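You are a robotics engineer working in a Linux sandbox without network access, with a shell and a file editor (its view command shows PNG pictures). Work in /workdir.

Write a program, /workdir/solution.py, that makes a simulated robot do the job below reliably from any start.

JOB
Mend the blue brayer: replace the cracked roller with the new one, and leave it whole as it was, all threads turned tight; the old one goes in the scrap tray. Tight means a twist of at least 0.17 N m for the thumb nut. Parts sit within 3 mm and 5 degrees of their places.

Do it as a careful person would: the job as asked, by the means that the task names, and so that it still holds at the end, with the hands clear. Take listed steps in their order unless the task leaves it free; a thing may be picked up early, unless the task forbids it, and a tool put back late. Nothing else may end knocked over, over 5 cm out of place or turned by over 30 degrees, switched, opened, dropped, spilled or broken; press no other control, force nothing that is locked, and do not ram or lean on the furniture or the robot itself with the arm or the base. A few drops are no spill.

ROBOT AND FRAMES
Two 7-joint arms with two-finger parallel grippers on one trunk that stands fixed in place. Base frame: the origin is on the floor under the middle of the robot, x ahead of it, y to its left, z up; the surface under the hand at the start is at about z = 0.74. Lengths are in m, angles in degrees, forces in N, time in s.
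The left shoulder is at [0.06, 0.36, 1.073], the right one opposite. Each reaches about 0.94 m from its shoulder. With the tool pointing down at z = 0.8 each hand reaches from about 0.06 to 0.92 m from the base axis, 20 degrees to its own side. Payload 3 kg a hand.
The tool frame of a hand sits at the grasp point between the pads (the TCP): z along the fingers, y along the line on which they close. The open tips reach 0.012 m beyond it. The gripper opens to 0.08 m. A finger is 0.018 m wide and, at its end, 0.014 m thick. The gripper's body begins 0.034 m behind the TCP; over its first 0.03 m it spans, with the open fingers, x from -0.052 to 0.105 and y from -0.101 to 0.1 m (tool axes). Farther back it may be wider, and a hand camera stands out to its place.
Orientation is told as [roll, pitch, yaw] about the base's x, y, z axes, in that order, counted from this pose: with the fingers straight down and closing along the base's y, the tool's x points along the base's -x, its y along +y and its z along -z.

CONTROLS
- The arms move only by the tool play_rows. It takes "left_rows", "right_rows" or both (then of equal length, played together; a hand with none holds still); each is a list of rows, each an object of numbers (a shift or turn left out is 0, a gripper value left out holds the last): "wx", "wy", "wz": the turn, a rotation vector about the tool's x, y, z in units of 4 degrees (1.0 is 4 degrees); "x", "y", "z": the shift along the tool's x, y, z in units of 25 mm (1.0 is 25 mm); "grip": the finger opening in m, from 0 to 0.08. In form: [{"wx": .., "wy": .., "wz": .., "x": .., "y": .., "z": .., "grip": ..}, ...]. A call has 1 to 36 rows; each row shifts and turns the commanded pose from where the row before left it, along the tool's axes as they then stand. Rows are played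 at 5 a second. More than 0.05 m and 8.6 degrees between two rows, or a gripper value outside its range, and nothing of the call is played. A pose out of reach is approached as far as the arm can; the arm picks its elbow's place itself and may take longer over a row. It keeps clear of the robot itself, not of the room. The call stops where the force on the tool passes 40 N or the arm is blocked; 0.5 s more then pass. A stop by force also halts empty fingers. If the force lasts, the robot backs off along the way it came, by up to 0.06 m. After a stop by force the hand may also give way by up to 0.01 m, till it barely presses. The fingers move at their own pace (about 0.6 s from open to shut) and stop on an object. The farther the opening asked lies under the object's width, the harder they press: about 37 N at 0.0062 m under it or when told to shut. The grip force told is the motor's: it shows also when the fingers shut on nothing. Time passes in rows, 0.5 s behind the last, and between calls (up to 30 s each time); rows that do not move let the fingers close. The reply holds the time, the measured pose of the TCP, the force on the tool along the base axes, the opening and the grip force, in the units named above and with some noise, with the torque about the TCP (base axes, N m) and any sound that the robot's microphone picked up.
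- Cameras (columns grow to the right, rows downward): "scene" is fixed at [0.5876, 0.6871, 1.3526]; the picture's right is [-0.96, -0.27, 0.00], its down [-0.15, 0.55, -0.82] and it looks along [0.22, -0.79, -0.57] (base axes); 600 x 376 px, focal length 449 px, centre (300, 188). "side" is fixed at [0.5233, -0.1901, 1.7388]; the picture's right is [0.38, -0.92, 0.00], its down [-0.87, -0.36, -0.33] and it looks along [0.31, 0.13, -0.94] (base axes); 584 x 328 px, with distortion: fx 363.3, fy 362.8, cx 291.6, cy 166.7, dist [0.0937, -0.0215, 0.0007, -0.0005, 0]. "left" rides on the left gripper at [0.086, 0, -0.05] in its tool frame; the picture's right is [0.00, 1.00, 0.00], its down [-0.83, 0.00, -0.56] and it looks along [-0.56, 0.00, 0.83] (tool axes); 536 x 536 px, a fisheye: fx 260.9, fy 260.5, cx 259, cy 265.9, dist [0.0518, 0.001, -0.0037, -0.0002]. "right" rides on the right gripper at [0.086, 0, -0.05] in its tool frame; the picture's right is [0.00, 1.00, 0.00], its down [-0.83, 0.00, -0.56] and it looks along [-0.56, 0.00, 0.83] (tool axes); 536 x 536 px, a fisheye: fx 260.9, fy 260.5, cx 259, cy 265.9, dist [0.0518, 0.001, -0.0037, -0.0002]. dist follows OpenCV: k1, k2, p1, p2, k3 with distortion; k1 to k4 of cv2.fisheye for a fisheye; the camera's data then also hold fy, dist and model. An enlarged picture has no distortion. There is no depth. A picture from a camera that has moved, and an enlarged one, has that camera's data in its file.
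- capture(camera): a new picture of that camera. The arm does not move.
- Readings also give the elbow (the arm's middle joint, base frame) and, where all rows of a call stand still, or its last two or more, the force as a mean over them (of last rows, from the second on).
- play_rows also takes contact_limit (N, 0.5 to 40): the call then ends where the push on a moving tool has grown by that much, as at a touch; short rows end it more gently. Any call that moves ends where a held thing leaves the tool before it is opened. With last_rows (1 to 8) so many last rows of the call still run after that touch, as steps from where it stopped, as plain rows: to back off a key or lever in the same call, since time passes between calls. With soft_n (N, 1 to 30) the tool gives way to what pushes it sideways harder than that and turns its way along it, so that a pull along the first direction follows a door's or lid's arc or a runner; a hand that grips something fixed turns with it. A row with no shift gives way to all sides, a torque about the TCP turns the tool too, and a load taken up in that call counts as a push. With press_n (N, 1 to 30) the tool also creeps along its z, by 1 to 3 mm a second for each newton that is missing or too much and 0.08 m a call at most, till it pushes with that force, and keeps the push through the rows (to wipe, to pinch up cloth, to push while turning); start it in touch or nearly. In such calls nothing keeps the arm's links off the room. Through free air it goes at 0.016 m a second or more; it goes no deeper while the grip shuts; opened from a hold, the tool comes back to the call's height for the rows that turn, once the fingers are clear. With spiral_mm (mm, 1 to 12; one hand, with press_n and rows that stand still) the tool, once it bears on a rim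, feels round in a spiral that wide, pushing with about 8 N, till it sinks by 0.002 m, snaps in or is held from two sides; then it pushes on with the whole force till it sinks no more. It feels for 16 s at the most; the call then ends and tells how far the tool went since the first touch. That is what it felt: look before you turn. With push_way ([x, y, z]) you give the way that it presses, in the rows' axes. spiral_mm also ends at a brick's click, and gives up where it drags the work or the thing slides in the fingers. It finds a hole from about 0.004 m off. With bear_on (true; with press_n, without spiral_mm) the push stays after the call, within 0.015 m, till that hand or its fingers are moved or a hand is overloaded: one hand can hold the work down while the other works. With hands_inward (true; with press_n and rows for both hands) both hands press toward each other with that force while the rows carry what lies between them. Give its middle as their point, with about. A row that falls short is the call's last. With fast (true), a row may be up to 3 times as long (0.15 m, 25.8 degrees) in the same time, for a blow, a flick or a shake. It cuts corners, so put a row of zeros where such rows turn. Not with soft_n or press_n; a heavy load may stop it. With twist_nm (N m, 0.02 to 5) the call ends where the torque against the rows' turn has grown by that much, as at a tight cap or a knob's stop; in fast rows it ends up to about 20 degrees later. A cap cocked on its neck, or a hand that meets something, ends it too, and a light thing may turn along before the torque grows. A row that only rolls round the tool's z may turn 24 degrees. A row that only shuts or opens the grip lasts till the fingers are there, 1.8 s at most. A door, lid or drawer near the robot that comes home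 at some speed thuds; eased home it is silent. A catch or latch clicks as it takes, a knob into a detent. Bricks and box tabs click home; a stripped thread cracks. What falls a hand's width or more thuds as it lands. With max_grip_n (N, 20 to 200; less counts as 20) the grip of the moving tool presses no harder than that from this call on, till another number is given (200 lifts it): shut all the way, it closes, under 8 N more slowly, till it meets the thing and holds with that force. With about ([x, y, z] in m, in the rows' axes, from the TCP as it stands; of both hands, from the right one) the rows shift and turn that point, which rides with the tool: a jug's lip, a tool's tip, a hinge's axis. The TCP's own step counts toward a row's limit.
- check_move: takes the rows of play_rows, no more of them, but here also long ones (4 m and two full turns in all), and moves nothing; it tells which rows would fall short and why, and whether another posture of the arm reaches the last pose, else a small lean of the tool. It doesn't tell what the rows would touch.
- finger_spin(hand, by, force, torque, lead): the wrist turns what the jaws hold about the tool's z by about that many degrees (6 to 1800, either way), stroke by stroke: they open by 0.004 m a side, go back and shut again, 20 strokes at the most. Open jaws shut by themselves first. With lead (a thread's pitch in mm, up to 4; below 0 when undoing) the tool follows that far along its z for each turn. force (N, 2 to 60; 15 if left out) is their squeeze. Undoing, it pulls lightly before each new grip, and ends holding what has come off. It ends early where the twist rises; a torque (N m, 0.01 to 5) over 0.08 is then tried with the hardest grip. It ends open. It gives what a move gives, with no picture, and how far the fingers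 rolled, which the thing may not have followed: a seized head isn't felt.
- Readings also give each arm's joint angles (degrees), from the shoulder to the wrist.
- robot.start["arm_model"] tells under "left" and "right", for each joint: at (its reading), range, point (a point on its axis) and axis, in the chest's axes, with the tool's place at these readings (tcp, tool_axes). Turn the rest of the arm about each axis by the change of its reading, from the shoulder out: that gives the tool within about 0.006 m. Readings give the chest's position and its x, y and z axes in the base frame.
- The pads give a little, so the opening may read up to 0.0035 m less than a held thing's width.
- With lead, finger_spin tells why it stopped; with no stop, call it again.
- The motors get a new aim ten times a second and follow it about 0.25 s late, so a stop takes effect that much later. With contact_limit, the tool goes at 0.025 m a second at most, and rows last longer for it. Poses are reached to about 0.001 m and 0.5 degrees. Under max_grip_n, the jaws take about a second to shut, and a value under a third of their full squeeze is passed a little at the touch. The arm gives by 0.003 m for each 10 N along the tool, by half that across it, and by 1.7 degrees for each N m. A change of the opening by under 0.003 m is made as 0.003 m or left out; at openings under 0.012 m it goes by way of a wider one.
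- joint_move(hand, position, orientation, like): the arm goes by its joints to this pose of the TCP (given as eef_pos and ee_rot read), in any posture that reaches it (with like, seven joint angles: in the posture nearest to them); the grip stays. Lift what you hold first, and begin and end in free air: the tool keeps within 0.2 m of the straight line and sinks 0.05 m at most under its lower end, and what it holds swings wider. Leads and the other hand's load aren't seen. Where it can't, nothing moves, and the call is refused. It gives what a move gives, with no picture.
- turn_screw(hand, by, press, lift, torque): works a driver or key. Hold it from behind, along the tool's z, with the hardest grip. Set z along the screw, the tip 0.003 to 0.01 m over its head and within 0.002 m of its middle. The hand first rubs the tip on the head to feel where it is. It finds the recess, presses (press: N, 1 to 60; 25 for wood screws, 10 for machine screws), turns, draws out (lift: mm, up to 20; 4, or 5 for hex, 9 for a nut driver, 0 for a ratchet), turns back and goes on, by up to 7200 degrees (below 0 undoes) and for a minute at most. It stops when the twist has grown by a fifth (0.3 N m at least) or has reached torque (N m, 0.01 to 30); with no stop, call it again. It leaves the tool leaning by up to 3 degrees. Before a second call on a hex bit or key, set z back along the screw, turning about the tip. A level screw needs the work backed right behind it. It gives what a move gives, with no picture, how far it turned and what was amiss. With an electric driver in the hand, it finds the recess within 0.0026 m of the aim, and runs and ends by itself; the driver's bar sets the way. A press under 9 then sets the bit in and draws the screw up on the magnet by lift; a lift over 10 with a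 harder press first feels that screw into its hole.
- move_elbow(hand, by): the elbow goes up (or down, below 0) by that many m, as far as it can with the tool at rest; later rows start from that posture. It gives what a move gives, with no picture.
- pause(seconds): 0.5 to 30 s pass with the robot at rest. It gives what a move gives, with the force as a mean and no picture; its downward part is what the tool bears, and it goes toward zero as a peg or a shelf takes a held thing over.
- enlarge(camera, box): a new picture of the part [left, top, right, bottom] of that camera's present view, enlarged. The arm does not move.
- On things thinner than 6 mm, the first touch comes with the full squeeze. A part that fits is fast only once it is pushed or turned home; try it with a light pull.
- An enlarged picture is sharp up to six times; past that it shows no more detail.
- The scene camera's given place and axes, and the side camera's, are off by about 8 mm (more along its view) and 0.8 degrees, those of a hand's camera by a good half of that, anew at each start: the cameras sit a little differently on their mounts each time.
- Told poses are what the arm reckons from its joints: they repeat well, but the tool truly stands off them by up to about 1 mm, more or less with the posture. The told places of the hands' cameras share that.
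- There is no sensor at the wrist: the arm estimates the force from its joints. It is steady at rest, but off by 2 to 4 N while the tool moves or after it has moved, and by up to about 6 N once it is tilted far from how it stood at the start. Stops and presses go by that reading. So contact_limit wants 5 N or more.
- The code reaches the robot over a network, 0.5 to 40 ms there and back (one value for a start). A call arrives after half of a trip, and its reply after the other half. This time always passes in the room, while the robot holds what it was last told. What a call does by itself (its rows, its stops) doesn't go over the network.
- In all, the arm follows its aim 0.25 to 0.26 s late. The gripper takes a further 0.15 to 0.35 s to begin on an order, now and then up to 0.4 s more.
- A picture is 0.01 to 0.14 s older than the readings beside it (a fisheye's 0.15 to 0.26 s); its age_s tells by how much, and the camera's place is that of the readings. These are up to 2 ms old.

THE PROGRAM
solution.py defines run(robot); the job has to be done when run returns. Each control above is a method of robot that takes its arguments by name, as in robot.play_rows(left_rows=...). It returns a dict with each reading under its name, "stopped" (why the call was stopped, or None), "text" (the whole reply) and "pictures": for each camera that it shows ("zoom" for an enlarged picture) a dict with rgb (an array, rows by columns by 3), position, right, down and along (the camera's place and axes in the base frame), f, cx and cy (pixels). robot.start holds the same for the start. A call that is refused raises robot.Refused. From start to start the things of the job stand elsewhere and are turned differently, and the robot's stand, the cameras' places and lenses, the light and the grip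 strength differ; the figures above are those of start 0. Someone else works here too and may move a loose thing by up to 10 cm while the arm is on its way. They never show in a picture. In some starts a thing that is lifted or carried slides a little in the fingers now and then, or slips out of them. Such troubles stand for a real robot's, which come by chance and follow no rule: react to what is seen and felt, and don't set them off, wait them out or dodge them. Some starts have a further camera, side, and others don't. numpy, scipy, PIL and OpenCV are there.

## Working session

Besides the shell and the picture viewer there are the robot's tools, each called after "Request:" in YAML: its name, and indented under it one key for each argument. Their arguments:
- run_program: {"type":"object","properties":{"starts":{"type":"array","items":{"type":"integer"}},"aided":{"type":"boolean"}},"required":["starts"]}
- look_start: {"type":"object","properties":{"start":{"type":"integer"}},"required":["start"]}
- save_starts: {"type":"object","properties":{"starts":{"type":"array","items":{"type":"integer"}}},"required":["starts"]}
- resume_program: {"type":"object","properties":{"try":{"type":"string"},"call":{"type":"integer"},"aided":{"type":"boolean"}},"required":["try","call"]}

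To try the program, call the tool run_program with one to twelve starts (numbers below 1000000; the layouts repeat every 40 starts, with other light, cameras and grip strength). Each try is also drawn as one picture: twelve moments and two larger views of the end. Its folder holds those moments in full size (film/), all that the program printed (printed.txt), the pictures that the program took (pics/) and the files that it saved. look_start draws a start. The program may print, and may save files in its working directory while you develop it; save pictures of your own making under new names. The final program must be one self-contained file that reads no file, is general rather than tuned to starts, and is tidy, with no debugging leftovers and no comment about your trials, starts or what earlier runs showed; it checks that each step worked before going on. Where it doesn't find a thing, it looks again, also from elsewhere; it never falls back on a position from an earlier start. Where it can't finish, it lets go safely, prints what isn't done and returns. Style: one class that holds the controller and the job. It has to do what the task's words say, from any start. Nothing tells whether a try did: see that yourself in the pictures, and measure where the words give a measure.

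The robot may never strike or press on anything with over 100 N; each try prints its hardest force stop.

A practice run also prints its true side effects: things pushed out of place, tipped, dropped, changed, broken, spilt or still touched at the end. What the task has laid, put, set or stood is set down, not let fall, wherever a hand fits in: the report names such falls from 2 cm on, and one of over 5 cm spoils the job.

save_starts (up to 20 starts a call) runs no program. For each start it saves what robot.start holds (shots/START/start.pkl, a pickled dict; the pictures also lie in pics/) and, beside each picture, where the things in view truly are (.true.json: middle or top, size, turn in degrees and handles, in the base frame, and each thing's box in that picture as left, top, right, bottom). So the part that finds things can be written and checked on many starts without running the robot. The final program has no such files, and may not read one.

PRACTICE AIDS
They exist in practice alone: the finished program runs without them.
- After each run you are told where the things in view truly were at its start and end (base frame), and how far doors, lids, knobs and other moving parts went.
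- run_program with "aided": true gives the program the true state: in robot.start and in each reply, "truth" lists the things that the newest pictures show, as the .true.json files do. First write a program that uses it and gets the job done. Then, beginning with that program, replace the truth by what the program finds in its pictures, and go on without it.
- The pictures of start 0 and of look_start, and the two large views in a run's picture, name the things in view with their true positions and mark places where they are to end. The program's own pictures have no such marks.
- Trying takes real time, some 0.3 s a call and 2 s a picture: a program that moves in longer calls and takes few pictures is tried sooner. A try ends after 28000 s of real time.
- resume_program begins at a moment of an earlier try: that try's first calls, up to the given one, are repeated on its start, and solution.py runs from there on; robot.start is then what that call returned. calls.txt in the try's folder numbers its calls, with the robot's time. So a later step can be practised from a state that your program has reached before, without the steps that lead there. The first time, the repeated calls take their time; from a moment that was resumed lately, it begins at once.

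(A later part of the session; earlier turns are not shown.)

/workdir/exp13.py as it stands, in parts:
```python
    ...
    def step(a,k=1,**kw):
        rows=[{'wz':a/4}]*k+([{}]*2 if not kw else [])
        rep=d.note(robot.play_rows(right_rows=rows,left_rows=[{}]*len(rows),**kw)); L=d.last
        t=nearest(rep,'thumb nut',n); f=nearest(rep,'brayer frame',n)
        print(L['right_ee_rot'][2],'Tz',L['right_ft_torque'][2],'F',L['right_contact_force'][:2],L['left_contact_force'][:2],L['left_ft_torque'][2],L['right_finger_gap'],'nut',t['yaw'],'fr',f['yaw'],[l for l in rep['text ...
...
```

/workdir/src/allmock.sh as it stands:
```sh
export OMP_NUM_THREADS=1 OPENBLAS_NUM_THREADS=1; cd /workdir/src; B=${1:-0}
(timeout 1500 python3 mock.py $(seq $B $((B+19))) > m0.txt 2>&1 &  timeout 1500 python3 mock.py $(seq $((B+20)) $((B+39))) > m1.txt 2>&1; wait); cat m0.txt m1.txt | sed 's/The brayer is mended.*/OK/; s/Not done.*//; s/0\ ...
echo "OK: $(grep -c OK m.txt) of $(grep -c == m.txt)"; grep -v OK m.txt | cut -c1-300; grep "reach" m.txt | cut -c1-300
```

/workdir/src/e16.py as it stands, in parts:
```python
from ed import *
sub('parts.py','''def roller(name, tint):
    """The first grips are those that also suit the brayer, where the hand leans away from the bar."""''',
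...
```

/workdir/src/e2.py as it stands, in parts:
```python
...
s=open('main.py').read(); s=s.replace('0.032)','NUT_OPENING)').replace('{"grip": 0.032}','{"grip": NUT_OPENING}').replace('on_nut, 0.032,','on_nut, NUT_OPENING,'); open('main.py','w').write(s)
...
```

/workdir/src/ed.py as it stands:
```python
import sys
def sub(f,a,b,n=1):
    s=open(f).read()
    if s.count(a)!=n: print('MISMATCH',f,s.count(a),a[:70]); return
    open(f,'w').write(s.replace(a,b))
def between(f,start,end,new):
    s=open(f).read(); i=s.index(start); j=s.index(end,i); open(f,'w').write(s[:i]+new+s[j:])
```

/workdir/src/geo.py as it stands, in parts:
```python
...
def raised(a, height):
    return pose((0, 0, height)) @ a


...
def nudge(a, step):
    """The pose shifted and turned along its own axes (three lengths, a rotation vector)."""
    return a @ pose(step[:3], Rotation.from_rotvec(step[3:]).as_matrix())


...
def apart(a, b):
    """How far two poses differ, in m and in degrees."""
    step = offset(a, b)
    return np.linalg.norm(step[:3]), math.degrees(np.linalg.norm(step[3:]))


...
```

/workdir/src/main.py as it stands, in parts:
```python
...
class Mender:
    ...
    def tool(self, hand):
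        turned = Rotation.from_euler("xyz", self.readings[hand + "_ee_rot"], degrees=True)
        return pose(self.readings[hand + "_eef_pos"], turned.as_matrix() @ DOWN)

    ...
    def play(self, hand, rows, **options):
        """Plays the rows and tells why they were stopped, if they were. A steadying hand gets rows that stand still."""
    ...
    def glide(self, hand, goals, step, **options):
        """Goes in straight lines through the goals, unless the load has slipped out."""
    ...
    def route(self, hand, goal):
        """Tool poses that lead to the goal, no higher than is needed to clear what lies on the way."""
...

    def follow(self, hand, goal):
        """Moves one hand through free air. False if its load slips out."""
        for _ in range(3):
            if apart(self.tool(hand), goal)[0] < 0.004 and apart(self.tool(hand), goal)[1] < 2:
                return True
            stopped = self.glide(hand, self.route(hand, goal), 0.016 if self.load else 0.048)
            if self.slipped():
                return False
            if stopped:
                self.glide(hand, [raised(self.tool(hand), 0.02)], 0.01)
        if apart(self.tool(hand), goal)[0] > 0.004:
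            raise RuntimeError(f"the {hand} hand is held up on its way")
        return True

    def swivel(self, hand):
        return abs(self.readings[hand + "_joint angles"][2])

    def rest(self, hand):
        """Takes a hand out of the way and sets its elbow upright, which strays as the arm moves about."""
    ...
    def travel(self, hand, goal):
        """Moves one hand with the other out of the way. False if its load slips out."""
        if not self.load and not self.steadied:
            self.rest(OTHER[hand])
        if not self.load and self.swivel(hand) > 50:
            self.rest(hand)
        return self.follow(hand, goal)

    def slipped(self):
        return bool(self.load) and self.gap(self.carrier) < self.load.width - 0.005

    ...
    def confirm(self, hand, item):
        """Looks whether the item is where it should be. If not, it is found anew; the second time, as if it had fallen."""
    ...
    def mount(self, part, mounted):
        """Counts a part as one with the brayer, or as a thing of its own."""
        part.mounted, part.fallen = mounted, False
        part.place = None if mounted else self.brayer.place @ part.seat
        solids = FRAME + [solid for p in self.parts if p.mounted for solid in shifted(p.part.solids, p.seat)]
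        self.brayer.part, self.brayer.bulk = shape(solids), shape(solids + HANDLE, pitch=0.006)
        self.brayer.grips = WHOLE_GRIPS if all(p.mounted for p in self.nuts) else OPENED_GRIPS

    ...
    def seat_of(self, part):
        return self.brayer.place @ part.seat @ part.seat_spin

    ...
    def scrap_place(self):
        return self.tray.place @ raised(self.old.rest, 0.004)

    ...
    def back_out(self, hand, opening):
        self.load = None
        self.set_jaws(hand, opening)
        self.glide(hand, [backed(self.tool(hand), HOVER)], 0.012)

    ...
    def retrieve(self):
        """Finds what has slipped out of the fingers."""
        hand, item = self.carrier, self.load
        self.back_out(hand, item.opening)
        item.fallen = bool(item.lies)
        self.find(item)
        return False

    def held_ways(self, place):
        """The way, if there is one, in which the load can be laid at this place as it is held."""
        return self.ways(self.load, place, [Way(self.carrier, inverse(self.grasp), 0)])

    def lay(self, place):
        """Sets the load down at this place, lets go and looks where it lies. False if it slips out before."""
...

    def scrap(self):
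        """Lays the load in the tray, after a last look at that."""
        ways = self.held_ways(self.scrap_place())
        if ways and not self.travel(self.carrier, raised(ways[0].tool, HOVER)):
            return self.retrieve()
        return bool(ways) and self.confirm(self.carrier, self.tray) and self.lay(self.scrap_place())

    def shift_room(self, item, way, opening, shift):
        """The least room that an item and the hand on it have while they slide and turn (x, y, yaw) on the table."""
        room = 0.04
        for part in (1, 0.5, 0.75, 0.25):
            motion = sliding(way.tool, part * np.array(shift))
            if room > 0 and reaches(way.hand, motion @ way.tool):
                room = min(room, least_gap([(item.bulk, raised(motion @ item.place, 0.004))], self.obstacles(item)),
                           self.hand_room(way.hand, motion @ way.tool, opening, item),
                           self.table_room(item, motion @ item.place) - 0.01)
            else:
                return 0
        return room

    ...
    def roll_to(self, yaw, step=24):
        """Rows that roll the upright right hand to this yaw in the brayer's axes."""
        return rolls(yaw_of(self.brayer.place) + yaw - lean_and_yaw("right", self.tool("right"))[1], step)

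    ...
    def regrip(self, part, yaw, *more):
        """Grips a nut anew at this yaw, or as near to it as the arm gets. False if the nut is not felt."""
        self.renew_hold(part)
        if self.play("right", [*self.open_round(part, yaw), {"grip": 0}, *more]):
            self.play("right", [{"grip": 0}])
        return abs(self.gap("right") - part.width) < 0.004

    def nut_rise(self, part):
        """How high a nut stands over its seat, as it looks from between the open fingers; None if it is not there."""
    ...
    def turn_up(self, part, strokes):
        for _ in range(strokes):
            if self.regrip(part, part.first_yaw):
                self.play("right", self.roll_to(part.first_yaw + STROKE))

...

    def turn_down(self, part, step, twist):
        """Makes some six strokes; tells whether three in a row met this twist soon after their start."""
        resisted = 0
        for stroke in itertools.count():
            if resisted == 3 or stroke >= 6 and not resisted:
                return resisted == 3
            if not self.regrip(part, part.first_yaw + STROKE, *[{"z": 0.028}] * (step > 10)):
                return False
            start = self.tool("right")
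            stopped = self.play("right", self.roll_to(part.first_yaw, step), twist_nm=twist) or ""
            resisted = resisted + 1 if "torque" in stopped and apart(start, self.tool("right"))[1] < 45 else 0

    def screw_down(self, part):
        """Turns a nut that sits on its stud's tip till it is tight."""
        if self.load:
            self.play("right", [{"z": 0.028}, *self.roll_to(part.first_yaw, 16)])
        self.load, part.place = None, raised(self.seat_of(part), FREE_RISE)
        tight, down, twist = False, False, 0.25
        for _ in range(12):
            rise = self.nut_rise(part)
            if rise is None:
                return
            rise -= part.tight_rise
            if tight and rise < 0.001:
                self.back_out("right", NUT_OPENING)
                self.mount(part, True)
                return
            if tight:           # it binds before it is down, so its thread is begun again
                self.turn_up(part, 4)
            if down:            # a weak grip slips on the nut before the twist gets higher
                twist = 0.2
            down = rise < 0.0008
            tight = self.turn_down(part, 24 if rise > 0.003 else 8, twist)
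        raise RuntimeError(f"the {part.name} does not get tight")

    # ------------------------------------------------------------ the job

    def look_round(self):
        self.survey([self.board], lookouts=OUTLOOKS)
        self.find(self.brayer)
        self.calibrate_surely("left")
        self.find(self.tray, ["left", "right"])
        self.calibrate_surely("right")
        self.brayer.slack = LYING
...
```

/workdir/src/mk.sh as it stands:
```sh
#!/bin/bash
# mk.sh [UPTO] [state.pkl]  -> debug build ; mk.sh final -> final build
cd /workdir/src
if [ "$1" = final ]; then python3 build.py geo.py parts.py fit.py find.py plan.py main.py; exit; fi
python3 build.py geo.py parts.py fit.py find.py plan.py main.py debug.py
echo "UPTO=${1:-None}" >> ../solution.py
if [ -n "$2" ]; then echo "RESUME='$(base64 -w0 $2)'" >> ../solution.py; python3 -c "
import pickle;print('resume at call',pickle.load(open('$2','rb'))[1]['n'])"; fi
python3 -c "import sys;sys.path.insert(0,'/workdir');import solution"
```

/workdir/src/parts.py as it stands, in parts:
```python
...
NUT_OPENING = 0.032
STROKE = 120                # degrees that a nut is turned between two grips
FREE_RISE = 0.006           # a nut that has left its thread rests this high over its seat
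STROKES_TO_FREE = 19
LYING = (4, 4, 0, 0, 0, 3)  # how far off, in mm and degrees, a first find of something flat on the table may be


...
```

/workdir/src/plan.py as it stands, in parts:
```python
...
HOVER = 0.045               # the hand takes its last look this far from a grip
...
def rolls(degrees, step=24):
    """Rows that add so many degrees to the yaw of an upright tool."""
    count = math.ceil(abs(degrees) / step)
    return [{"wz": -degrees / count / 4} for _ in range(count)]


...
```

```bash
cd /workdir/runs && for d in 045*; do echo $d $(grep -m1 " X near first t17 " $d/log.txt | sed -E 's/.*grip (\S+).*/\1/') $(grep -h " X start\| X .* stroke [2-6]" $d/log.txt | sed -E 's/.*\((\S+), .*/\1/' | tr '\n' ' '); done; for k in t17 t21 t8b; do for st in free tight; do echo "== $k $st"; for d in 045*; do grep -h " X .* $st $k" $d/log.txt | sed -E 's/.* T (\S+) (\S+) turn (\S+) grip (\S+) ?(stopped in row ([0-9]+))?.*/\3/' | awk '{printf "%.0f ", -$1}'; echo -n " | "; done; echo; done; done
```

```text
045_start213 43.2 15.0 8.0 1.0 0.0 0.0 15.0 7.0 0.0 -1.0 -2.0
045_start218 41.2 0.0 -10.0 -10.0 -11.0 -11.0 -2.0 -13.0 -14.0 -15.0 -15.0
045_start237 43.2 0.0 -11.0 -11.0 -12.0 -12.0 0.0 -13.0 -14.0 -14.0 -15.0
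045_start281 38.4 10.0 1.0 0.0 0.0 -1.0 10.0 -1.0 -2.0 -2.0 -3.0
045_start300 34.7 1.0 -9.0 -10.0 -10.0 -10.0 -1.0 25.0 -12.0 -13.0 -13.0
045_start364 36.9 -16.0 -25.0 -25.0 -26.0 -26.0 -17.0 -27.0 -28.0 -28.0 -29.0
== t17 free
12 32 32 32 25 14  | 32 25 32 32 32 26  | 21 32 32 32 32 32  | 32 32 32 32 32 32  | 8 32 32 22 32 32  | 32 32 32 32 32 32  | 
== t17 tight
3 3 4 4 0 1 1 1  | 2 3 6 3 0 1 0 0  | 2 3 2 2 0 0 0 -0  | 2 2 2 2 -0 0 1 1  | 1 1 1 4 0 1 1 0  | 1 2 2 2 1 0 0 0  | 
== t21 free
18 32 32 32 32 32  | 32 32 32 32 32 32  | 32 32 32 32 32 32  | 32 32 32 32 32 32  | 32 32 32 12 12 32  | 32 32 32 32 32 32  | 
== t21 tight
4 4 4 3 1 1 1 1  | 4 3 4 3 1 0 0 0  | 3 3 3 3 1 1 0 0  | 2 2 2 2 2 1 1 0  | 2 2 3 3 2 1 2 1  | 2 2 2 3 1 0 1 0  | 
== t8b free
32 32 32 20 32 32  | 32 32 32 32 3 32  | 32 32 32 32 32 32  | 32 32 32 32 32 32  | 32 32 32 32 32 10  | 32 32 32 32 32 32  | 
== t8b tight
6 6 5 4 1 1 2 2  | 10 3 4 9 31 0 0 0  | 4 3 4 3 2 1 1 1  | 3 2 3 3 1 1 2 1  | 2 2 4 3 4 1 2 2  | 4 4 3 3 1 0 31 1  | 
```

```bash
cd /workdir/src && cat > e17.py <<'E'
from ed import *
between('main.py','    def turn_down(self','    # ------------------------------------------------------------ the job','''    def turn_down(self, part, step, twist):
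        """Makes some six strokes; tells whether four in a row met this twist within their first step."""
        resisted = 0
        for stroke in itertools.count():
            if resisted == 4 or stroke >= 6 and not resisted:
                return resisted == 4
            if not self.regrip(part, part.first_yaw + STROKE, *[{"z": 0.028}] * (step > 10)):
                return False
            start = self.tool("right")
            stopped = self.play("right", self.roll_to(part.first_yaw, step), twist_nm=twist) or ""
            resisted = resisted + 1 if "torque" in stopped and apart(start, self.tool("right"))[1] < step else 0
            if resisted in (1, 2):      # the twist is read only roughly, so the nut gets all that the fingers can give
                self.play("right", rolls(-24, 8))

    def screw_down(self, part):
        """Turns a nut that sits on its stud's tip till it is tight."""
        if self.load:
            self.play("right", [{"z": 0.028}, *self.roll_to(part.first_yaw, 16)])
        self.load, part.place, tight = None, raised(self.seat_of(part), FREE_RISE), False
        for _ in range(14):
            rise = self.nut_rise(part)
            if rise is None:
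                return
            rise -= part.tight_rise
            if tight and rise < 0.001:
                self.back_out("right", NUT_OPENING)
                self.mount(part, True)
                return
            if tight:           # it binds before it is down, so its thread is begun again
                self.turn_up(part, 4)
            tight = self.turn_down(part, 24, 0.35) if rise > 0.003 else self.turn_down(part, 8, TIGHT_TWIST)
        raise RuntimeError(f"the {part.name} does not get tight")

''')
sub('parts.py','STROKES_TO_FREE = 19\n','STROKES_TO_FREE = 19\nTIGHT_TWIST = 0.22          # N m, a little over what the job asks\n')
between('main.py','    def follow(self','    def swivel(','''    def follow(self, hand, goal):
        """Moves one hand through free air; with a load it keeps low and so feels its way. False if that slips out."""
        pace = {"step": 0.016, "contact_limit": 15} if self.load else {"step": 0.048}
        for _ in range(4):
            if apart(self.tool(hand), goal)[0] < 0.004 and apart(self.tool(hand), goal)[1] < 2:
                return True
            stopped = self.glide(hand, self.route(hand, goal), **pace)
            if stopped:
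                self.glide(hand, [raised(self.tool(hand), 0.02)], 0.01)
            if stopped and self.load and not self.slipped():        # a stop also halts fingers that are empty
                self.play(hand, [{"grip": 0}])
            if self.slipped():
                return False
        if apart(self.tool(hand), goal)[0] > 0.004:
            raise RuntimeError(f"the {hand} hand is held up on its way")
        return True

''')
between('main.py','    def scrap(self','    def shift_room(','''    def scrap(self):
        """Lays the load in the tray, after a last look at that."""
        for way in self.held_ways(self.scrap_place()):
            if not self.travel(self.carrier, raised(way.tool, HOVER)):
                return self.retrieve()
            self.confirm(self.carrier, self.tray)
        return self.lay(self.scrap_place())

''')
E
python3 e17.py && grep -n "contact_limit\|twist_nm" mock.py xctl.py | head; sed -n 1,60p mock.py
```

```text
import sys,time,traceback,pickle
from main import *
import data
from dbg import show
class Refused(Exception): pass
class Fake:
    Refused=Refused
    def __init__(s,st):
        s.T={h:pose(st[h+'_eef_pos'],DOWN) for h in SIDE}; s.g={h:.08 for h in SIDE}; s.t=0; s.calls=0; s.m=None; s.worst={}
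        s.start=s.read()
    def read(s,stopped=None):
        d={'text':'','stopped':stopped,'time_s':s.t}
        for h in SIDE:
            d[h+'_eef_pos']=s.T[h][:3,3].tolist(); d[h+'_ee_rot']=Rotation.from_matrix(s.T[h][:3,:3]@DOWN).as_euler('xyz',degrees=True).tolist(); d[h+'_finger_gap']=s.g[h]
            d[h+'_joint angles']=[0]*7; d[h+'_contact_force']=[0,0,0]; d[h+'_ft_torque']=[0,0,0]
        return d
    def pause(s,seconds): s.t+=seconds; s.calls+=1; return s.read()
    def play_rows(s,left_rows=None,right_rows=None,**o):
        s.calls+=1; stopped=None; m=s.m
        if left_rows and right_rows: assert len(left_rows)==len(right_rows)
        s.t+=.5+.2*len(left_rows or right_rows)
        for h,rows in (('left',left_rows),('right',right_rows)):
            if rows is not None: assert 1<=len(rows)<=36
            for r in rows or []:
                st=np.array([r.get(k,0) for k in ('x','y','z','wx','wy','wz')])*([.025]*3+[math.radians(4)]*3)
                only=not np.any(st[:5])
                assert np.linalg.norm(st[:3])<=.05 and math.degrees(np.linalg.norm(st[3:]))<=(24.001 if only else 8.6),r
                s.T[h]=nudge(s.T[h],st)
                if not reaches(h,s.T[h],-.008) and np.any(st): s.worst['reach '+m.stage+h]=np.round(s.T[h][:3,3],3)
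                if 'grip' in r:
                    s.t+=.6
                    if r['grip']==0 and not getattr(m,'rolling',0):
                        cands=[(np.linalg.norm(s.T[h][:3,3]-carry(m.truth(i),p)),w,i) for i,p,w in [(m.brayer,HOLD[:3,3],.0278),(m.brayer,(0,-.004,.055),.0253),(m.brayer,(0,.045,.027),.0273)]+[(i,(0,0,0) if i.part is ROLLER else (0,0,.02),i.width) for i in m.parts]+[(m.new,(x,0,0),.0068) for x in (-.07,.07) if s.g[h]==AXLE_OPENING]]
                        d,w,i=min(cands,key=lambda c:c[0]-(.01 if c[1]>.02 and c[1]<.028 else 0)); s.g[h]=w if d<.05 else 0; s.on=i
                    else: s.g[h]=r['grip']
                if h=='right' and only and st[5] and s.g[h]==.024 and s.on in m.nuts:
                    k=s.on.name; m.rise[k]=min(m.rise[k]-math.degrees(st[5])/360e3,.0063)
                    if m.rise[k]<0: m.rise[k]=0; stopped='torque'; break
            if 'spiral_mm' in o and h=='right': s.T[h]=raised(s.T[h],m.seat_of(m.load)[2,3]+(.006 if m.load.part is NUT else 0)-m.load.place[2,3])
        return s.read(stopped)
class Mock(Mender):
    def __init__(s,robot,T):
        super().__init__(robot); robot.m=s; s.stage=''; s.events=[]; s.eye={h:pose((.086,0,-.05)) for h in SIDE}
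        s.T={'brayer':T['brayer'],'new roller':T['new'],'scrap tray':T['tray'],'roller cradle':T.get('cradle'),'instruction board':T['board']@turn('y',27) if 'board' in T else None}
        s.rise={n.name:0 for n in s.nuts}; s.table={'front':T['tray'][0,3]-.19,'right':T['tray'][1,3]-.80}
    def truth(s,i):
        if i is s.load: return i.place
        if i.mounted: return s.T['brayer']@i.seat
        return s.T.get(i.name)
    def mount(s,p,m):
        super().mount(p,m)
        if not m: s.T[p.name]=p.place
    def back_out(s,hand,opening):
        if s.load: s.T[s.load.name]=flat(*s.load.place[:2,3],yaw_of(s.load.place),s.load.place[2,3]+.0015 if s.load.part is ROLLER else TABLE); s.events.append('%s:%s(%.2f,%.2f,%d)'%(hand[0],s.load.name[:3],*s.load.place[:2,3],yaw_of(s.load.place))+('L%d'%np.degrees(np.linalg.norm(lean_and_yaw(hand,s.tool(hand))[0])) if s.load.part is ROLLER else '')) if s.stage!='close_brayer' or np.linalg.norm(s.load.place[:2,3]-s.brayer.place[:2,3])>.05 else 0
        super().back_out(hand,opening)
    def roll(s,item,hand,tool,shift): s.events.append('ROLL%s'%np.round(shift,3)); super().roll(item,hand,tool,shift); s.T[item.name]=item.place
    def drag(s,item,hand,tool,shift): s.events.append('DRAG%s'%np.round(shift,3)); super().drag(item,hand,tool,shift); s.T[item.name]=item.place
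    def set_jaws(s,hand,opening): s.rolling=opening==0; super().set_jaws(hand,opening); s.rolling=False
    def confirm(s,hand,item):
        return super().confirm(hand,item)
```

```bash
cd /workdir/src && python3 - <<'E'
from ed import *
sub('mock.py',"if m.rise[k]<0: m.rise[k]=0; stopped='torque'; break","if m.rise[k]<0 and 'twist_nm' in o: m.rise[k]=0; stopped='torque'; s.T[h]=nudge(s.T[h],-.7*st); break\n                    m.rise[k]=max(m.rise[k],0)")
E
timeout 570 bash allmock.sh 0 2>&1 | cut -c1-110 | tail -42; ./mk.sh
```

```text
OK: 40 of 40
```

Request:
run_program:
  starts: [511,494,509,480,213,300,364,444,487,498,500,513]
  aided: true

```text
start 511: the program ran to its end; ended at 610 s after 325 calls; force stops 0; side effects: none; picture: runs/046_start511/film.png
truly, at the start (base frame, m): brayer frame middle [0.737, -0.189, 0.766], turned 11.0 degrees; new roller middle [0.753, -0.344, 0.77], turned 1.0 degrees; keeper plate middle [0.75, -0.252, 0.786], turned 11.0 degrees; thumb nut middle [0.696, -0.239, 0.789], turned 11.0 degrees; thumb nut middle [0.794, -0.22, 0.789], turned 11.0 degrees; cracked roller middle [0.753, -0.271, 0.77], turned 11.0 degrees; scrap top [0.71, 0.15, 0.744], turned -87.0 degrees; scrap tray middle [0.71, 0.15, 0.755], turned -87.0 degrees; roller cradle middle [0.754, -0.384, 0.758], turned 1.0 degrees
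truly, at the end (base frame, m): brayer frame middle [0.684, -0.139, 0.766], turned -11.0 degrees; new roller middle [0.753, -0.344, 0.77], turned 1.0 degrees; keeper plate middle [0.695, -0.512, 0.75], turned 0.0 degrees; thumb nut middle [0.595, -0.371, 0.748], turned -102.0 degrees; thumb nut middle [0.615, -0.43, 0.748], turned -76.0 degrees; cracked roller middle [0.71, 0.147, 0.766], turned 3.0 degrees; scrap top [0.71, 0.15, 0.744], turned -87.0 degrees; roller cradle middle [0.754, -0.384, 0.758], turned 1.0 degrees; scrap tray middle [0.71, 0.15, 0.755], turned -87.0 degrees
FAILED step 6 call 324 RuntimeError: there is no room to mend the brayer

start 494: the program ran to its end; ended at 1114 s after 581 calls; force stops 0; side effects: none; picture: runs/046_start494/film.png
truly, at the start (base frame, m): brayer frame middle [0.756, 0.033, 0.766], turned -7.0 degrees; new roller middle [0.566, -0.083, 0.762], turned 90.0 degrees; keeper plate middle [0.748, -0.031, 0.786], turned -7.0 degrees; thumb nut middle [0.701, -0.003, 0.789], turned -7.0 degrees; thumb nut middle [0.801, -0.015, 0.789], turned -7.0 degrees; cracked roller middle [0.746, -0.051, 0.77], turned -7.0 degrees; scrap top [0.71, 0.3, 0.744], turned -87.0 degrees; scrap tray middle [0.71, 0.3, 0.755], turned -87.0 degrees; roller cradle middle [0.71, -0.24, 0.758], turned 0.0 degrees
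truly, at the end (base frame, m): brayer frame middle [0.756, 0.033, 0.766], turned -7.0 degrees; new roller middle [0.746, -0.05, 0.77], turned -7.0 degrees; keeper plate middle [0.748, -0.032, 0.786], turned -7.0 degrees; thumb nut middle [0.701, -0.003, 0.789], turned -79.0 degrees; thumb nut middle [0.801, -0.015, 0.789], turned 1.0 degrees; cracked roller middle [0.709, 0.299, 0.766], turned 3.0 degrees; scrap top [0.71, 0.3, 0.744], turned -87.0 degrees; scrap tray middle [0.71, 0.3, 0.755], turned -87.0 degrees; roller cradle middle [0.71, -0.24, 0.758], turned 0.0 degrees
done

start 509: the program ran to its end; ended at 1172 s after 609 calls; force stops 0; side effects: none; picture: runs/046_start509/film.png
truly, at the start (base frame, m): brayer frame middle [0.691, 0.023, 0.766], turned 1.0 degrees; new roller middle [0.825, 0.087, 0.762], turned -96.0 degrees; keeper plate middle [0.692, -0.042, 0.786], turned 1.0 degrees; thumb nut middle [0.642, -0.02, 0.789], turned 1.0 degrees; thumb nut middle [0.742, -0.018, 0.789], turned 1.0 degrees; cracked roller middle [0.693, -0.061, 0.77], turned 1.0 degrees; scrap top [0.76, 0.25, 0.744], turned -87.0 degrees; roller cradle middle [0.76, -0.29, 0.758], turned 0.0 degrees; scrap tray middle [0.76, 0.25, 0.755], turned -87.0 degrees
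truly, at the end (base frame, m): brayer frame middle [0.691, 0.023, 0.766], turned 1.0 degrees; new roller middle [0.693, -0.061, 0.77], turned -179.0 degrees; keeper plate middle [0.692, -0.042, 0.786], turned 1.0 degrees; thumb nut middle [0.642, -0.02, 0.789], turned -105.0 degrees; thumb nut middle [0.742, -0.018, 0.789], turned 12.0 degrees; cracked roller middle [0.76, 0.251, 0.766], turned 3.0 degrees; scrap top [0.76, 0.25, 0.744], turned -87.0 degrees; roller cradle middle [0.76, -0.29, 0.758], turned 0.0 degrees; scrap tray middle [0.76, 0.25, 0.755], turned -87.0 degrees
done

start 480: the program ran to its end; ended at 1184 s after 626 calls; force stops 0; side effects: none; picture: runs/046_start480/film.png
truly, at the start (base frame, m): brayer frame middle [0.789, -0.077, 0.766], turned -17.0 degrees; new roller middle [0.941, -0.281, 0.762], turned -37.0 degrees; keeper plate middle [0.769, -0.139, 0.786], turned -17.0 degrees; thumb nut middle [0.728, -0.102, 0.789], turned -17.0 degrees; thumb nut middle [0.824, -0.132, 0.789], turned -17.0 degrees; cracked roller middle [0.764, -0.157, 0.77], turned -17.0 degrees; scrap top [0.81, 0.2, 0.744], turned -87.0 degrees; roller cradle middle [0.81, -0.34, 0.758], turned 0.0 degrees
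truly, at the end (base frame, m): brayer frame middle [0.788, -0.077, 0.766], turned -18.0 degrees; new roller middle [0.763, -0.158, 0.77], turned -18.0 degrees; keeper plate middle [0.768, -0.139, 0.786], turned -18.0 degrees; thumb nut middle [0.728, -0.102, 0.789], turned -30.0 degrees; thumb nut middle [0.823, -0.132, 0.789], turned -43.0 degrees; cracked roller middle [0.81, 0.2, 0.766], turned 3.0 degrees; scrap top [0.81, 0.2, 0.744], turned -87.0 degrees; roller cradle middle [0.81, -0.34, 0.758], turned 0.0 degrees; scrap tray middle [0.81, 0.2, 0.755], turned -87.0 degrees
done

start 213: the program ran to its end; ended at 1132 s after 600 calls; force stops 0; side effects: none; picture: runs/046_start213/film.png
truly, at the start (base frame, m): brayer frame middle [0.736, 0.05, 0.766], turned -27.0 degrees; new roller middle [0.708, -0.3, 0.768], turned 98.0 degrees; keeper plate middle [0.706, -0.008, 0.786], turned -27.0 degrees; thumb nut middle [0.672, 0.035, 0.789], turned -27.0 degrees; thumb nut middle [0.761, -0.011, 0.789], turned -27.0 degrees; cracked roller middle [0.697, -0.025, 0.77], turned -27.0 degrees; scrap top [0.71, 0.25, 0.744], turned -87.0 degrees; scrap tray middle [0.71, 0.25, 0.755], turned -87.0 degrees; roller cradle middle [0.733, -0.278, 0.758], turned 5.0 degrees
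truly, at the end (base frame, m): brayer frame middle [0.736, 0.051, 0.766], turned -27.0 degrees; new roller middle [0.698, -0.025, 0.77], turned 153.0 degrees; keeper plate middle [0.707, -0.008, 0.786], turned -27.0 degrees; thumb nut middle [0.673, 0.036, 0.789], turned -43.0 degrees; thumb nut middle [0.762, -0.01, 0.789], turned -19.0 degrees; cracked roller middle [0.71, 0.248, 0.766], turned 3.0 degrees; scrap top [0.71, 0.25, 0.744], turned -87.0 degrees; roller cradle middle [0.733, -0.278, 0.758], turned 5.0 degrees; scrap tray middle [0.71, 0.25, 0.755], turned -87.0 degrees
done

start 300: the program ran to its end; ended at 1140 s after 617 calls; force stops 0; side effects: none; picture: runs/046_start300/film.png
truly, at the start (base frame, m): brayer frame middle [0.76, -0.094, 0.766], turned 31.0 degrees; new roller middle [0.899, -0.327, 0.77], turned -19.0 degrees; keeper plate middle [0.793, -0.15, 0.786], turned 31.0 degrees; thumb nut middle [0.739, -0.156, 0.789], turned 31.0 degrees; thumb nut middle [0.825, -0.105, 0.789], turned 31.0 degrees; cracked roller middle [0.803, -0.166, 0.77], turned 31.0 degrees; scrap top [0.81, 0.2, 0.744], turned -87.0 degrees; scrap tray middle [0.81, 0.2, 0.755], turned -87.0 degrees
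truly, at the end (base frame, m): brayer frame middle [0.759, -0.094, 0.766], turned 30.0 degrees; new roller middle [0.802, -0.167, 0.77], turned 30.0 degrees; keeper plate middle [0.792, -0.15, 0.786], turned 30.0 degrees; thumb nut middle [0.737, -0.156, 0.789], turned 76.0 degrees; thumb nut middle [0.823, -0.105, 0.789], turned 40.0 degrees; cracked roller middle [0.81, 0.2, 0.766], turned -177.0 degrees; scrap top [0.81, 0.2, 0.744], turned -87.0 degrees; roller cradle middle [0.886, -0.365, 0.758], turned -19.0 degrees; scrap tray middle [0.81, 0.2, 0.755], turned -87.0 degrees
done

start 364: the program ran to its end; ended at 1120 s after 587 calls; force stops 0; side effects: none; picture: runs/046_start364/film.png
truly, at the start (base frame, m): brayer frame middle [0.703, -0.113, 0.766], turned 4.0 degrees; new roller middle [0.751, -0.282, 0.762], turned -21.0 degrees; keeper plate middle [0.708, -0.178, 0.786], turned 4.0 degrees; thumb nut middle [0.656, -0.159, 0.789], turned 4.0 degrees; thumb nut middle [0.756, -0.152, 0.789], turned 4.0 degrees; cracked roller middle [0.709, -0.197, 0.77], turned 4.0 degrees; scrap top [0.71, 0.15, 0.744], turned -87.0 degrees; roller cradle middle [0.718, -0.388, 0.758], turned 16.0 degrees
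truly, at the end (base frame, m): brayer frame middle [0.702, -0.113, 0.766], turned 4.0 degrees; new roller middle [0.709, -0.197, 0.77], turned 4.0 degrees; keeper plate middle [0.707, -0.178, 0.786], turned 4.0 degrees; thumb nut middle [0.656, -0.158, 0.789], turned -3.0 degrees; thumb nut middle [0.755, -0.152, 0.789], turned 16.0 degrees; cracked roller middle [0.707, 0.154, 0.766], turned 2.0 degrees; scrap top [0.71, 0.15, 0.744], turned -87.0 degrees; roller cradle middle [0.718, -0.388, 0.758], turned 16.0 degrees; scrap tray middle [0.71, 0.15, 0.755], turned -87.0 degrees
done

start 444: the program ran to its end; ended at 1491 s after 828 calls; force stops 0; side effects: none; picture: runs/046_start444/film.png
truly, at the start (base frame, m): brayer frame middle [0.703, -0.113, 0.766], turned 4.0 degrees; new roller middle [0.751, -0.282, 0.762], turned -21.0 degrees; keeper plate middle [0.708, -0.178, 0.786], turned 4.0 degrees; thumb nut middle [0.656, -0.159, 0.789], turned 4.0 degrees; thumb nut middle [0.756, -0.152, 0.789], turned 4.0 degrees; cracked roller middle [0.709, -0.197, 0.77], turned 4.0 degrees; scrap top [0.71, 0.15, 0.744], turned -87.0 degrees; roller cradle middle [0.718, -0.388, 0.758], turned 16.0 degrees; scrap tray middle [0.71, 0.15, 0.755], turned -87.0 degrees
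truly, at the end (base frame, m): brayer frame middle [0.679, -0.106, 0.766], turned -24.0 degrees; new roller middle [0.645, -0.182, 0.77], turned -25.0 degrees; keeper plate middle [0.653, -0.165, 0.786], turned -24.0 degrees; thumb nut middle [0.617, -0.123, 0.789], turned -40.0 degrees; thumb nut middle [0.708, -0.165, 0.789], turned -26.0 degrees; cracked roller middle [0.713, 0.152, 0.766], turned 3.0 degrees; scrap top [0.71, 0.15, 0.744], turned -87.0 degrees; roller cradle middle [0.718, -0.388, 0.758], turned 16.0 degrees; scrap tray middle [0.71, 0.15, 0.755], turned -87.0 degrees
FAILED step 10 call 822 RuntimeError: the far thumb nut does not get tight

start 487: the program ran to its end; ended at 1157 s after 610 calls; force stops 0; side effects: none; picture: runs/046_start487/film.png
truly, at the start (base frame, m): brayer frame middle [0.771, -0.013, 0.766], turned 9.0 degrees; new roller middle [0.861, -0.261, 0.767], turned 61.0 degrees; keeper plate middle [0.78, -0.076, 0.786], turned 9.0 degrees; thumb nut middle [0.728, -0.062, 0.789], turned 9.0 degrees; thumb nut middle [0.826, -0.046, 0.789], turned 9.0 degrees; cracked roller middle [0.783, -0.096, 0.77], turned 9.0 degrees; scrap top [0.76, 0.25, 0.744], turned -87.0 degrees; scrap tray middle [0.76, 0.25, 0.755], turned -87.0 degrees
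truly, at the end (base frame, m): brayer frame middle [0.772, -0.013, 0.766], turned 8.0 degrees; new roller middle [0.784, -0.096, 0.77], turned 8.0 degrees; keeper plate middle [0.782, -0.077, 0.786], turned 9.0 degrees; thumb nut middle [0.728, -0.062, 0.789], turned -6.0 degrees; thumb nut middle [0.827, -0.047, 0.789], turned 25.0 degrees; cracked roller middle [0.76, 0.25, 0.766], turned 3.0 degrees; scrap top [0.76, 0.25, 0.744], turned -87.0 degrees; roller cradle middle [0.823, -0.32, 0.758], turned -26.0 degrees; scrap tray middle [0.76, 0.25, 0.755], turned -87.0 degrees
done

start 498: the program ran to its end; ended at 1327 s after 740 calls; force stops 0; side effects: none; picture: runs/046_start498/film.png
truly, at the start (base frame, m): brayer frame middle [0.699, -0.146, 0.766], turned 6.0 degrees; new roller middle [0.878, -0.074, 0.762], turned 52.0 degrees; keeper plate middle [0.705, -0.21, 0.786], turned 6.0 degrees; thumb nut middle [0.653, -0.192, 0.789], turned 6.0 degrees; thumb nut middle [0.753, -0.183, 0.789], turned 6.0 degrees; cracked roller middle [0.707, -0.229, 0.77], turned 6.0 degrees; scrap top [0.81, 0.2, 0.744], turned -87.0 degrees; scrap tray middle [0.81, 0.2, 0.755], turned -87.0 degrees; roller cradle middle [0.81, -0.34, 0.758], turned 0.0 degrees
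truly, at the end (base frame, m): brayer frame middle [0.701, -0.093, 0.766], turned -15.0 degrees; new roller middle [0.681, -0.174, 0.77], turned -15.0 degrees; keeper plate middle [0.685, -0.156, 0.786], turned -15.0 degrees; thumb nut middle [0.642, -0.121, 0.789], turned -32.0 degrees; thumb nut middle [0.673, -0.362, 0.748], turned -78.0 degrees; cracked roller middle [0.81, 0.201, 0.766], turned 3.0 degrees; scrap top [0.81, 0.2, 0.744], turned -87.0 degrees; roller cradle middle [0.81, -0.34, 0.758], turned 0.0 degrees; scrap tray middle [0.81, 0.2, 0.755], turned -87.0 degrees
FAILED step 9 call 734 RuntimeError: the near thumb nut does not get tight

start 500: the program ran to its end; ended at 1162 s after 610 calls; force stops 0; side effects: none; picture: runs/046_start500/film.png
truly, at the start (base frame, m): brayer frame middle [0.76, -0.094, 0.766], turned 31.0 degrees; new roller middle [0.899, -0.327, 0.77], turned -19.0 degrees; keeper plate middle [0.793, -0.15, 0.786], turned 31.0 degrees; thumb nut middle [0.739, -0.156, 0.789], turned 31.0 degrees; thumb nut middle [0.825, -0.105, 0.789], turned 31.0 degrees; cracked roller middle [0.803, -0.166, 0.77], turned 31.0 degrees; scrap top [0.81, 0.2, 0.744], turned -87.0 degrees; scrap tray middle [0.81, 0.2, 0.755], turned -87.0 degrees
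truly, at the end (base frame, m): brayer frame middle [0.76, -0.093, 0.766], turned 30.0 degrees; new roller middle [0.803, -0.165, 0.77], turned 31.0 degrees; keeper plate middle [0.793, -0.149, 0.786], turned 30.0 degrees; thumb nut middle [0.738, -0.155, 0.789], turned 48.0 degrees; thumb nut middle [0.824, -0.104, 0.789], turned 11.0 degrees; cracked roller middle [0.81, 0.2, 0.766], turned 3.0 degrees; scrap top [0.81, 0.2, 0.744], turned -87.0 degrees; roller cradle middle [0.886, -0.366, 0.758], turned -19.0 degrees; scrap tray middle [0.81, 0.2, 0.755], turned -87.0 degrees
done

start 513: the program ran to its end; ended at 1156 s after 619 calls; force stops 0; side effects: none; picture: runs/046_start513/film.png
truly, at the start (base frame, m): brayer frame middle [0.711, -0.066, 0.766], turned 25.0 degrees; new roller middle [0.798, -0.308, 0.768], turned 124.0 degrees; keeper plate middle [0.738, -0.124, 0.786], turned 25.0 degrees; thumb nut middle [0.683, -0.125, 0.789], turned 25.0 degrees; thumb nut middle [0.774, -0.083, 0.789], turned 25.0 degrees; cracked roller middle [0.746, -0.142, 0.77], turned 25.0 degrees; scrap top [0.76, 0.25, 0.744], turned -87.0 degrees; roller cradle middle [0.807, -0.3, 0.758], turned 8.0 degrees; scrap tray middle [0.76, 0.25, 0.755], turned -87.0 degrees
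truly, at the end (base frame, m): brayer frame middle [0.711, -0.067, 0.766], turned 24.0 degrees; new roller middle [0.746, -0.143, 0.77], turned 24.0 degrees; keeper plate middle [0.738, -0.126, 0.786], turned 25.0 degrees; thumb nut middle [0.682, -0.126, 0.789], turned 24.0 degrees; thumb nut middle [0.773, -0.084, 0.789], turned 21.0 degrees; cracked roller middle [0.76, 0.25, 0.766], turned 3.0 degrees; scrap top [0.76, 0.25, 0.744], turned -87.0 degrees; roller cradle middle [0.807, -0.299, 0.758], turned 8.0 degrees; scrap tray middle [0.76, 0.25, 0.755], turned -87.0 degrees
done
```

```bash
cd /workdir/runs && for d in 046_start444 046_start498; do echo $d; grep -n "turn_down\|nut_rise\|twist_nm" $d/log.txt | sed -E 's/\(right hand.* T / T /; s/.*twist_nm.: ([0-9.]+). stopped in row ([0-9]+) .*T \[(.*)\]/  @\1 r\2/; s/.*turn_down (\w+) thumb nut ([0-9]+) -> (\w+) gaps (\S+ \S+).*/ TD \2 \3 \4\n/; s/.*nut_rise (\w+) thumb nut -> (\S+).*/ \1 \2/' | tr '\n' ' ' | sed 's/TD \([^ ]* [^ ]* [^ ]* [^ ]*\)/TD \1\n/g'; done; echo; grep -n -A40 "STEP 5" 046_start511/log.txt | cut -c1-200; tail -40 046_start511/log.txt | cut -c1-200 | grep -v "^  File\|^    "
```

```text
046_start444
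 near 0.0005  near 0.0014  near 0.0063  far 0.0006  far 0.0017  far 0.0064  near 0.0058  TD 24 False 0.0274 0.0237
   near 0.0040  TD 24 False 0.0274 0.0235
   near 0.0020   @0.22 r8   @0.22 r14  TD 8 False 0.0274 0.0234
   near 0.0003   @0.22 r2   @0.22 r2   @0.22 r3   @0.22 r3  TD 8 True 0.0274 0.0232
   near 0.0006  far 0.0062  TD 24 False 0.0274 0.0237
   far 0.0045  TD 24 False 0.0274 0.0235
   far 0.0026   @0.22 r6   @0.22 r7  TD 8 False 0.0274 0.0237
   far 0.0010   @0.22 r2   @0.22 r3   @0.22 r3   @0.22 r3   @0.22 r2   @0.22 r3  TD 8 False 0.0274 0.0232
   far 0.0006   @0.22 r3   @0.22 r3   @0.22 r4   @0.22 r4   @0.22 r4   @0.22 r2   @0.22 r3  TD 8 False 0.0274 0.0235
   far 0.0004   @0.22 r2   @0.22 r2   @0.22 r3   @0.22 r2   @0.22 r3   @0.22 r3  TD 8 False 0.0274 0.0235
   far 0.0003   @0.22 r2   @0.22 r3   @0.22 r2   @0.22 r2   @0.22 r3   @0.22 r3  TD 8 False 0.0274 0.0235
   far 0.0003   @0.22 r2   @0.22 r3   @0.22 r3   @0.22 r3   @0.22 r2   @0.22 r3  TD 8 False 0.0274 0.0235
   far 0.0002   @0.22 r3   @0.22 r3   @0.22 r2   @0.22 r2   @0.22 r3   @0.22 r4  TD 8 False 0.0274 0.0237
   far 0.0003   @0.22 r4   @0.22 r2   @0.22 r2   @0.22 r2   @0.22 r3   @0.22 r2   @0.22 r2   @0.22 r2   @0.22 r4  TD 8 False 0.0274 0.0237
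   far 0.0002   @0.22 r2   @0.22 r2   @0.22 r3   @0.22 r4   @0.22 r2   @0.22 r4  TD 8 False 0.0273 0.0237
   far 0.0001   @0.22 r4   @0.22 r2   @0.22 r3   @0.22 r2   @0.22 r4   @0.22 r2   @0.22 r4  TD 8 False 0.0273 0.0237
   far 0.0002   @0.22 r4   @0.22 r2   @0.22 r3   @0.22 r3   @0.22 r3   @0.22 r2   @0.22 r3  TD 8 False 0.0273 0.0235
   far 0.0002   @0.22 r3   @0.22 r4   @0.22 r3   @0.22 r2   @0.22 r2   @0.22 r3  TD 8 False 0.0273 0.0235
  046_start498
 near 0.0004  near 0.0016  near 0.0066  far 0.0006  far 0.0016  far 0.0065  near 0.0065  TD 24 False 0.0273 0.0238
   near 0.0043  TD 24 False 0.0273 0.0234
   near 0.0024   @0.22 r15   @0.22 r8   @0.22 r16   @0.22 r10  TD 8 False 0.0273 0.0234
   near 0.0006   @0.22 r6   @0.22 r2   @0.22 r3   @0.22 r3   @0.22 r3   @0.22 r3   @0.22 r3   @0.22 r3  TD 8 False 0.0273 0.0234
   near 0.0006   @0.22 r3   @0.22 r2   @0.22 r3   @0.22 r3   @0.22 r3   @0.22 r3  TD 8 False 0.0273 0.0238
   near 0.0006   @0.22 r3   @0.22 r3   @0.22 r3   @0.22 r3   @0.22 r3   @0.22 r3  TD 8 False 0.0273 0.0238
   near 0.0008   @0.22 r2   @0.22 r4   @0.22 r3   @0.22 r3   @0.22 r2   @0.22 r3  TD 8 False 0.0273 0.0234
   near 0.0007   @0.22 r3   @0.22 r3   @0.22 r4   @0.22 r3   @0.22 r3   @0.22 r2   @0.22 r3  TD 8 False 0.0273 0.0238
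   near 0.0008   @0.22 r3   @0.22 r3   @0.22 r3   @0.22 r3   @0.22 r2   @0.22 r3   @0.22 r3  TD 8 False 0.0273 0.0238
   near 0.0009   @0.22 r3   @0.22 r3   @0.22 r3   @0.22 r3   @0.22 r2   @0.22 r3  TD 8 False 0.0273 0.0234
   near 0.0004   @0.22 r3   @0.22 r3   @0.22 r3   @0.22 r2   @0.22 r3   @0.22 r3   @0.22 r3  TD 8 False 0.0273 0.0234
   near 0.0006   @0.22 r3   @0.22 r3   @0.22 r3   @0.22 r3   @0.22 r3   @0.22 r3  TD 8 False 0.0273 0.0238
   near 0.0007   @0.22 r3   @0.22 r2   @0.22 r2   @0.22 r3   @0.22 r4   @0.22 r2  TD 8 False 0.0273 0.023
   near 0.0007   @0.22 r4   @0.22 r3   @0.22 r2   @0.22 r3   @0.22 r2   @0.22 r3  TD 8 False 0.0273 0.0238
  
97: 256  488.1 =========== STEP 5 cpu 38 [9.4, 59.0, 27.1, 77.0, -5.3, 42.2, -73.5] [-15.7, 12.9, 3.8, 120.8, -1.7, 46.4, -11.1]
98- 256  488.1 bring cracked roller
99- 256  488.1  choose_bench -> [ 675.3 -181.4  740. ][ -0.   -0.  -10.8] gaps 0.0496 0.0363 F [-0.4, -1.3, -0.9]
100- 256  488.1  take cracked roller Way(right,[ 645.7 -221.3  776.1][151.2  13.2 162.1])
101- 261  497.6   match brayer 1 True share [0.68] step [-0.4  0.5 -0.  -0.  -0.   0. ] err[-1.2 -0.5 -0. ] yaw -10.7/-11.0 tilt 0
102- 265  503.4    ease right [ 645.5 -220.7  776.1][151.2  13.2 162.1] -> 0.0004 gaps 0.0496 0.0562 F [0.0, -0.4, 0.1]
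103- 266  505.0   close_on right [ 645.5 -220.7  776.1][151.2  13.2 162.1] -> True gaps 0.0496 0.0431 F [0.1, -0.2, 0.1]
104- 266  505.0  take -> True
105- 266  505.0  scrap
106- 273  525.6   match scrap tray 4 False share [0.35, 0.37] step [ 0.  0.  0. -0.  0.  0.] err[-0.   1.9 -0. ] yaw 3.3/-87.0 tilt 0
107- 273  525.6   find scrap tray
108- 274  531.9    ! {'contact_limit': 15} stopped in row 11 (right hand): the held thing left the tool; the commanded pose is now the measured one ['stopped in row 11 (right hand): the held thing lef
109- 279  536.5    match scrap tray 2 True share [0.57, 0.59] step [ 0.9  2.6 -0.  -0.   0.  -0.1] err[-0.7  0.  -0. ] yaw 2.1/-87.0 tilt 0
110- 279  536.5    spot right scrap tray True [709.3 150.  740. ][-0.   0.   2.1] err[-0.7  0.  -0. ] yaw 2.1/-87.0 tilt 0 cpu 2.6 [0.59, 0.57]
111- 279  536.5   lay [709.3 150.  765.9][-0.   0.   2.1]
112- 279  536.5    retrieve
113- 281  539.6     find cracked roller
114- 283  544.3      joint_move right [23.9, 15.8, -37.1, 120.8, 13.0, 47.1, -21.2]
115- 284  546.0         -> None [-10.5, 12.9, -1.6, 120.7, 0.6, 46.5, -12.7] [0.6204, -0.4802, 0.9501]
116- 289  557.6      lie cracked roller 1 share 0.67 (array([711.,  31., 761.]), 'tilt 0') err[ 0.4  0.  -0.6] yaw -1.3/-2.0 tilt 27
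117- 291  559.1      lie cracked roller 1 share 0.64 (array([711.,  31., 761.]), 'tilt 0') err[ 0.4  0.  -0.6] yaw 178.7/-2.0 tilt 27
118- 293  560.6      lie cracked roller 1 share 0.32 (array([735.,  42., 782.]), 'tilt 6') err[23.7 11.2 20.4] yaw 93.3/-2.0 tilt 27
119- 295  562.3      lie cracked roller 1 share 0.32 (array([679.,  40., 782.]), 'tilt 7') err[-31.6   8.5  20.4] yaw 92.1/-2.0 tilt 27
120- 295  562.3      spot left cracked roller True [711.4  31.  761.4][ 0.  -0.2 -1.3] err[ 0.4  0.  -0.6] yaw -1.3/-2.0 tilt 27 cpu 8.2 []
121- 295  562.3    retrieve -> False
122- 295  562.3   lay -> False
123- 295  562.3  scrap -> False
124- 295  562.3  take cracked roller Way(left,[731.4  29.9 767.5][174.    0.2 178.7])
125- 300  569.0   lie cracked roller 2 share 0.64 (array([712.,  31., 762.]), 'tilt 0') err[ 0.7  0.1 -0.5] yaw -1.3/-2.0 tilt 27
126- 304  575.3    ease left [731.6  30.  767.5][174.   -0.1 178.7] -> 0.0006 gaps 0.0557 0.056 F [0.7, -0.1, -0.3]
127- 305  577.0   close_on left [731.6  30.  767.5][174.   -0.1 178.7] -> True gaps 0.0433 0.056 F [0.5, -0.1, -0.3]
128- 305  577.0  take -> True
129- 305  577.0  scrap
130- 311  584.8   match scrap tray 4 True share [0.5, 0.49] step [ 0.7  0.5 -0.   0.  -0.   1.1] err[-0.   0.6 -0. ] yaw 3.2/-87.0 tilt 0
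131- 311  584.8   lay [710.  150.6 765.9][-0.   0.   3.2]
132- 315  589.1    match cracked roller 2 True share [0.76] step [-0.2  0.1  1.   0.   0.2  0.5] err[-0.1 -0.3  0.8] yaw 4.0/4.0 tilt 33
133- 319  593.1    ease left [730.1 151.4 769.4][-180.     0.2 -177.2] -> 0.0022 gaps 0.0433 0.056 F [0.6, 0.0, -0.3]
134- 324  597.0    match cracked roller 2 True share [0.74] step [ 0.  -3.7  0.1 -0.   0.   0.2] err[ 0.2 -0.2 -0. ] yaw 3.5/3.0 tilt 22
135- 324  597.0   lay -> True
136- 324  597.0  scrap -> True
137- 324  597.0 =========== STEP 6 cpu 55 [13.5, 45.5, 4.4, 89.8, -4.4, 44.5, 22.7] [-10.4, 12.8, -1.7, 120.9, 0.6, 46.4, -12.7]
 284  546.0         -> None [-10.5, 12.9, -1.6, 120.7, 0.6, 46.5, -12.7] [0.6204, -0.4802, 0.9501]
 289  557.6      lie cracked roller 1 share 0.67 (array([711.,  31., 761.]), 'tilt 0') err[ 0.4  0.  -0.6] yaw -1.3/-2.0 tilt 27
 291  559.1      lie cracked roller 1 share 0.64 (array([711.,  31., 761.]), 'tilt 0') err[ 0.4  0.  -0.6] yaw 178.7/-2.0 tilt 27
 293  560.6      lie cracked roller 1 share 0.32 (array([735.,  42., 782.]), 'tilt 6') err[23.7 11.2 20.4] yaw 93.3/-2.0 tilt 27
 295  562.3      lie cracked roller 1 share 0.32 (array([679.,  40., 782.]), 'tilt 7') err[-31.6   8.5  20.4] yaw 92.1/-2.0 tilt 27
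 295  562.3      spot left cracked roller True [711.4  31.  761.4][ 0.  -0.2 -1.3] err[ 0.4  0.  -0.6] yaw -1.3/-2.0 tilt 27 cpu 8.2 []
 295  562.3    retrieve -> False
 295  562.3   lay -> False
 295  562.3  scrap -> False
 295  562.3  take cracked roller Way(left,[731.4  29.9 767.5][174.    0.2 178.7])
 300  569.0   lie cracked roller 2 share 0.64 (array([712.,  31., 762.]), 'tilt 0') err[ 0.7  0.1 -0.5] yaw -1.3/-2.0 tilt 27
 304  575.3    ease left [731.6  30.  767.5][174.   -0.1 178.7] -> 0.0006 gaps 0.0557 0.056 F [0.7, -0.1, -0.3]
 305  577.0   close_on left [731.6  30.  767.5][174.   -0.1 178.7] -> True gaps 0.0433 0.056 F [0.5, -0.1, -0.3]
 305  577.0  take -> True
 305  577.0  scrap
 311  584.8   match scrap tray 4 True share [0.5, 0.49] step [ 0.7  0.5 -0.   0.  -0.   1.1] err[-0.   0.6 -0. ] yaw 3.2/-87.0 tilt 0
 311  584.8   lay [710.  150.6 765.9][-0.   0.   3.2]
 315  589.1    match cracked roller 2 True share [0.76] step [-0.2  0.1  1.   0.   0.2  0.5] err[-0.1 -0.3  0.8] yaw 4.0/4.0 tilt 33
 319  593.1    ease left [730.1 151.4 769.4][-180.     0.2 -177.2] -> 0.0022 gaps 0.0433 0.056 F [0.6, 0.0, -0.3]
 324  597.0    match cracked roller 2 True share [0.74] step [ 0.  -3.7  0.1 -0.   0.   0.2] err[ 0.2 -0.2 -0. ] yaw 3.5/3.0 tilt 22
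 324  597.0   lay -> True
 324  597.0  scrap -> True
 324  597.0 =========== STEP 6 cpu 55 [13.5, 45.5, 4.4, 89.8, -4.4, 44.5, 22.7] [-10.4, 12.8, -1.7, 120.9, 0.6, 46.4, -12.7]
 324  597.0 FAILED
Traceback (most recent call last):
RuntimeError: there is no room to mend the brayer
```

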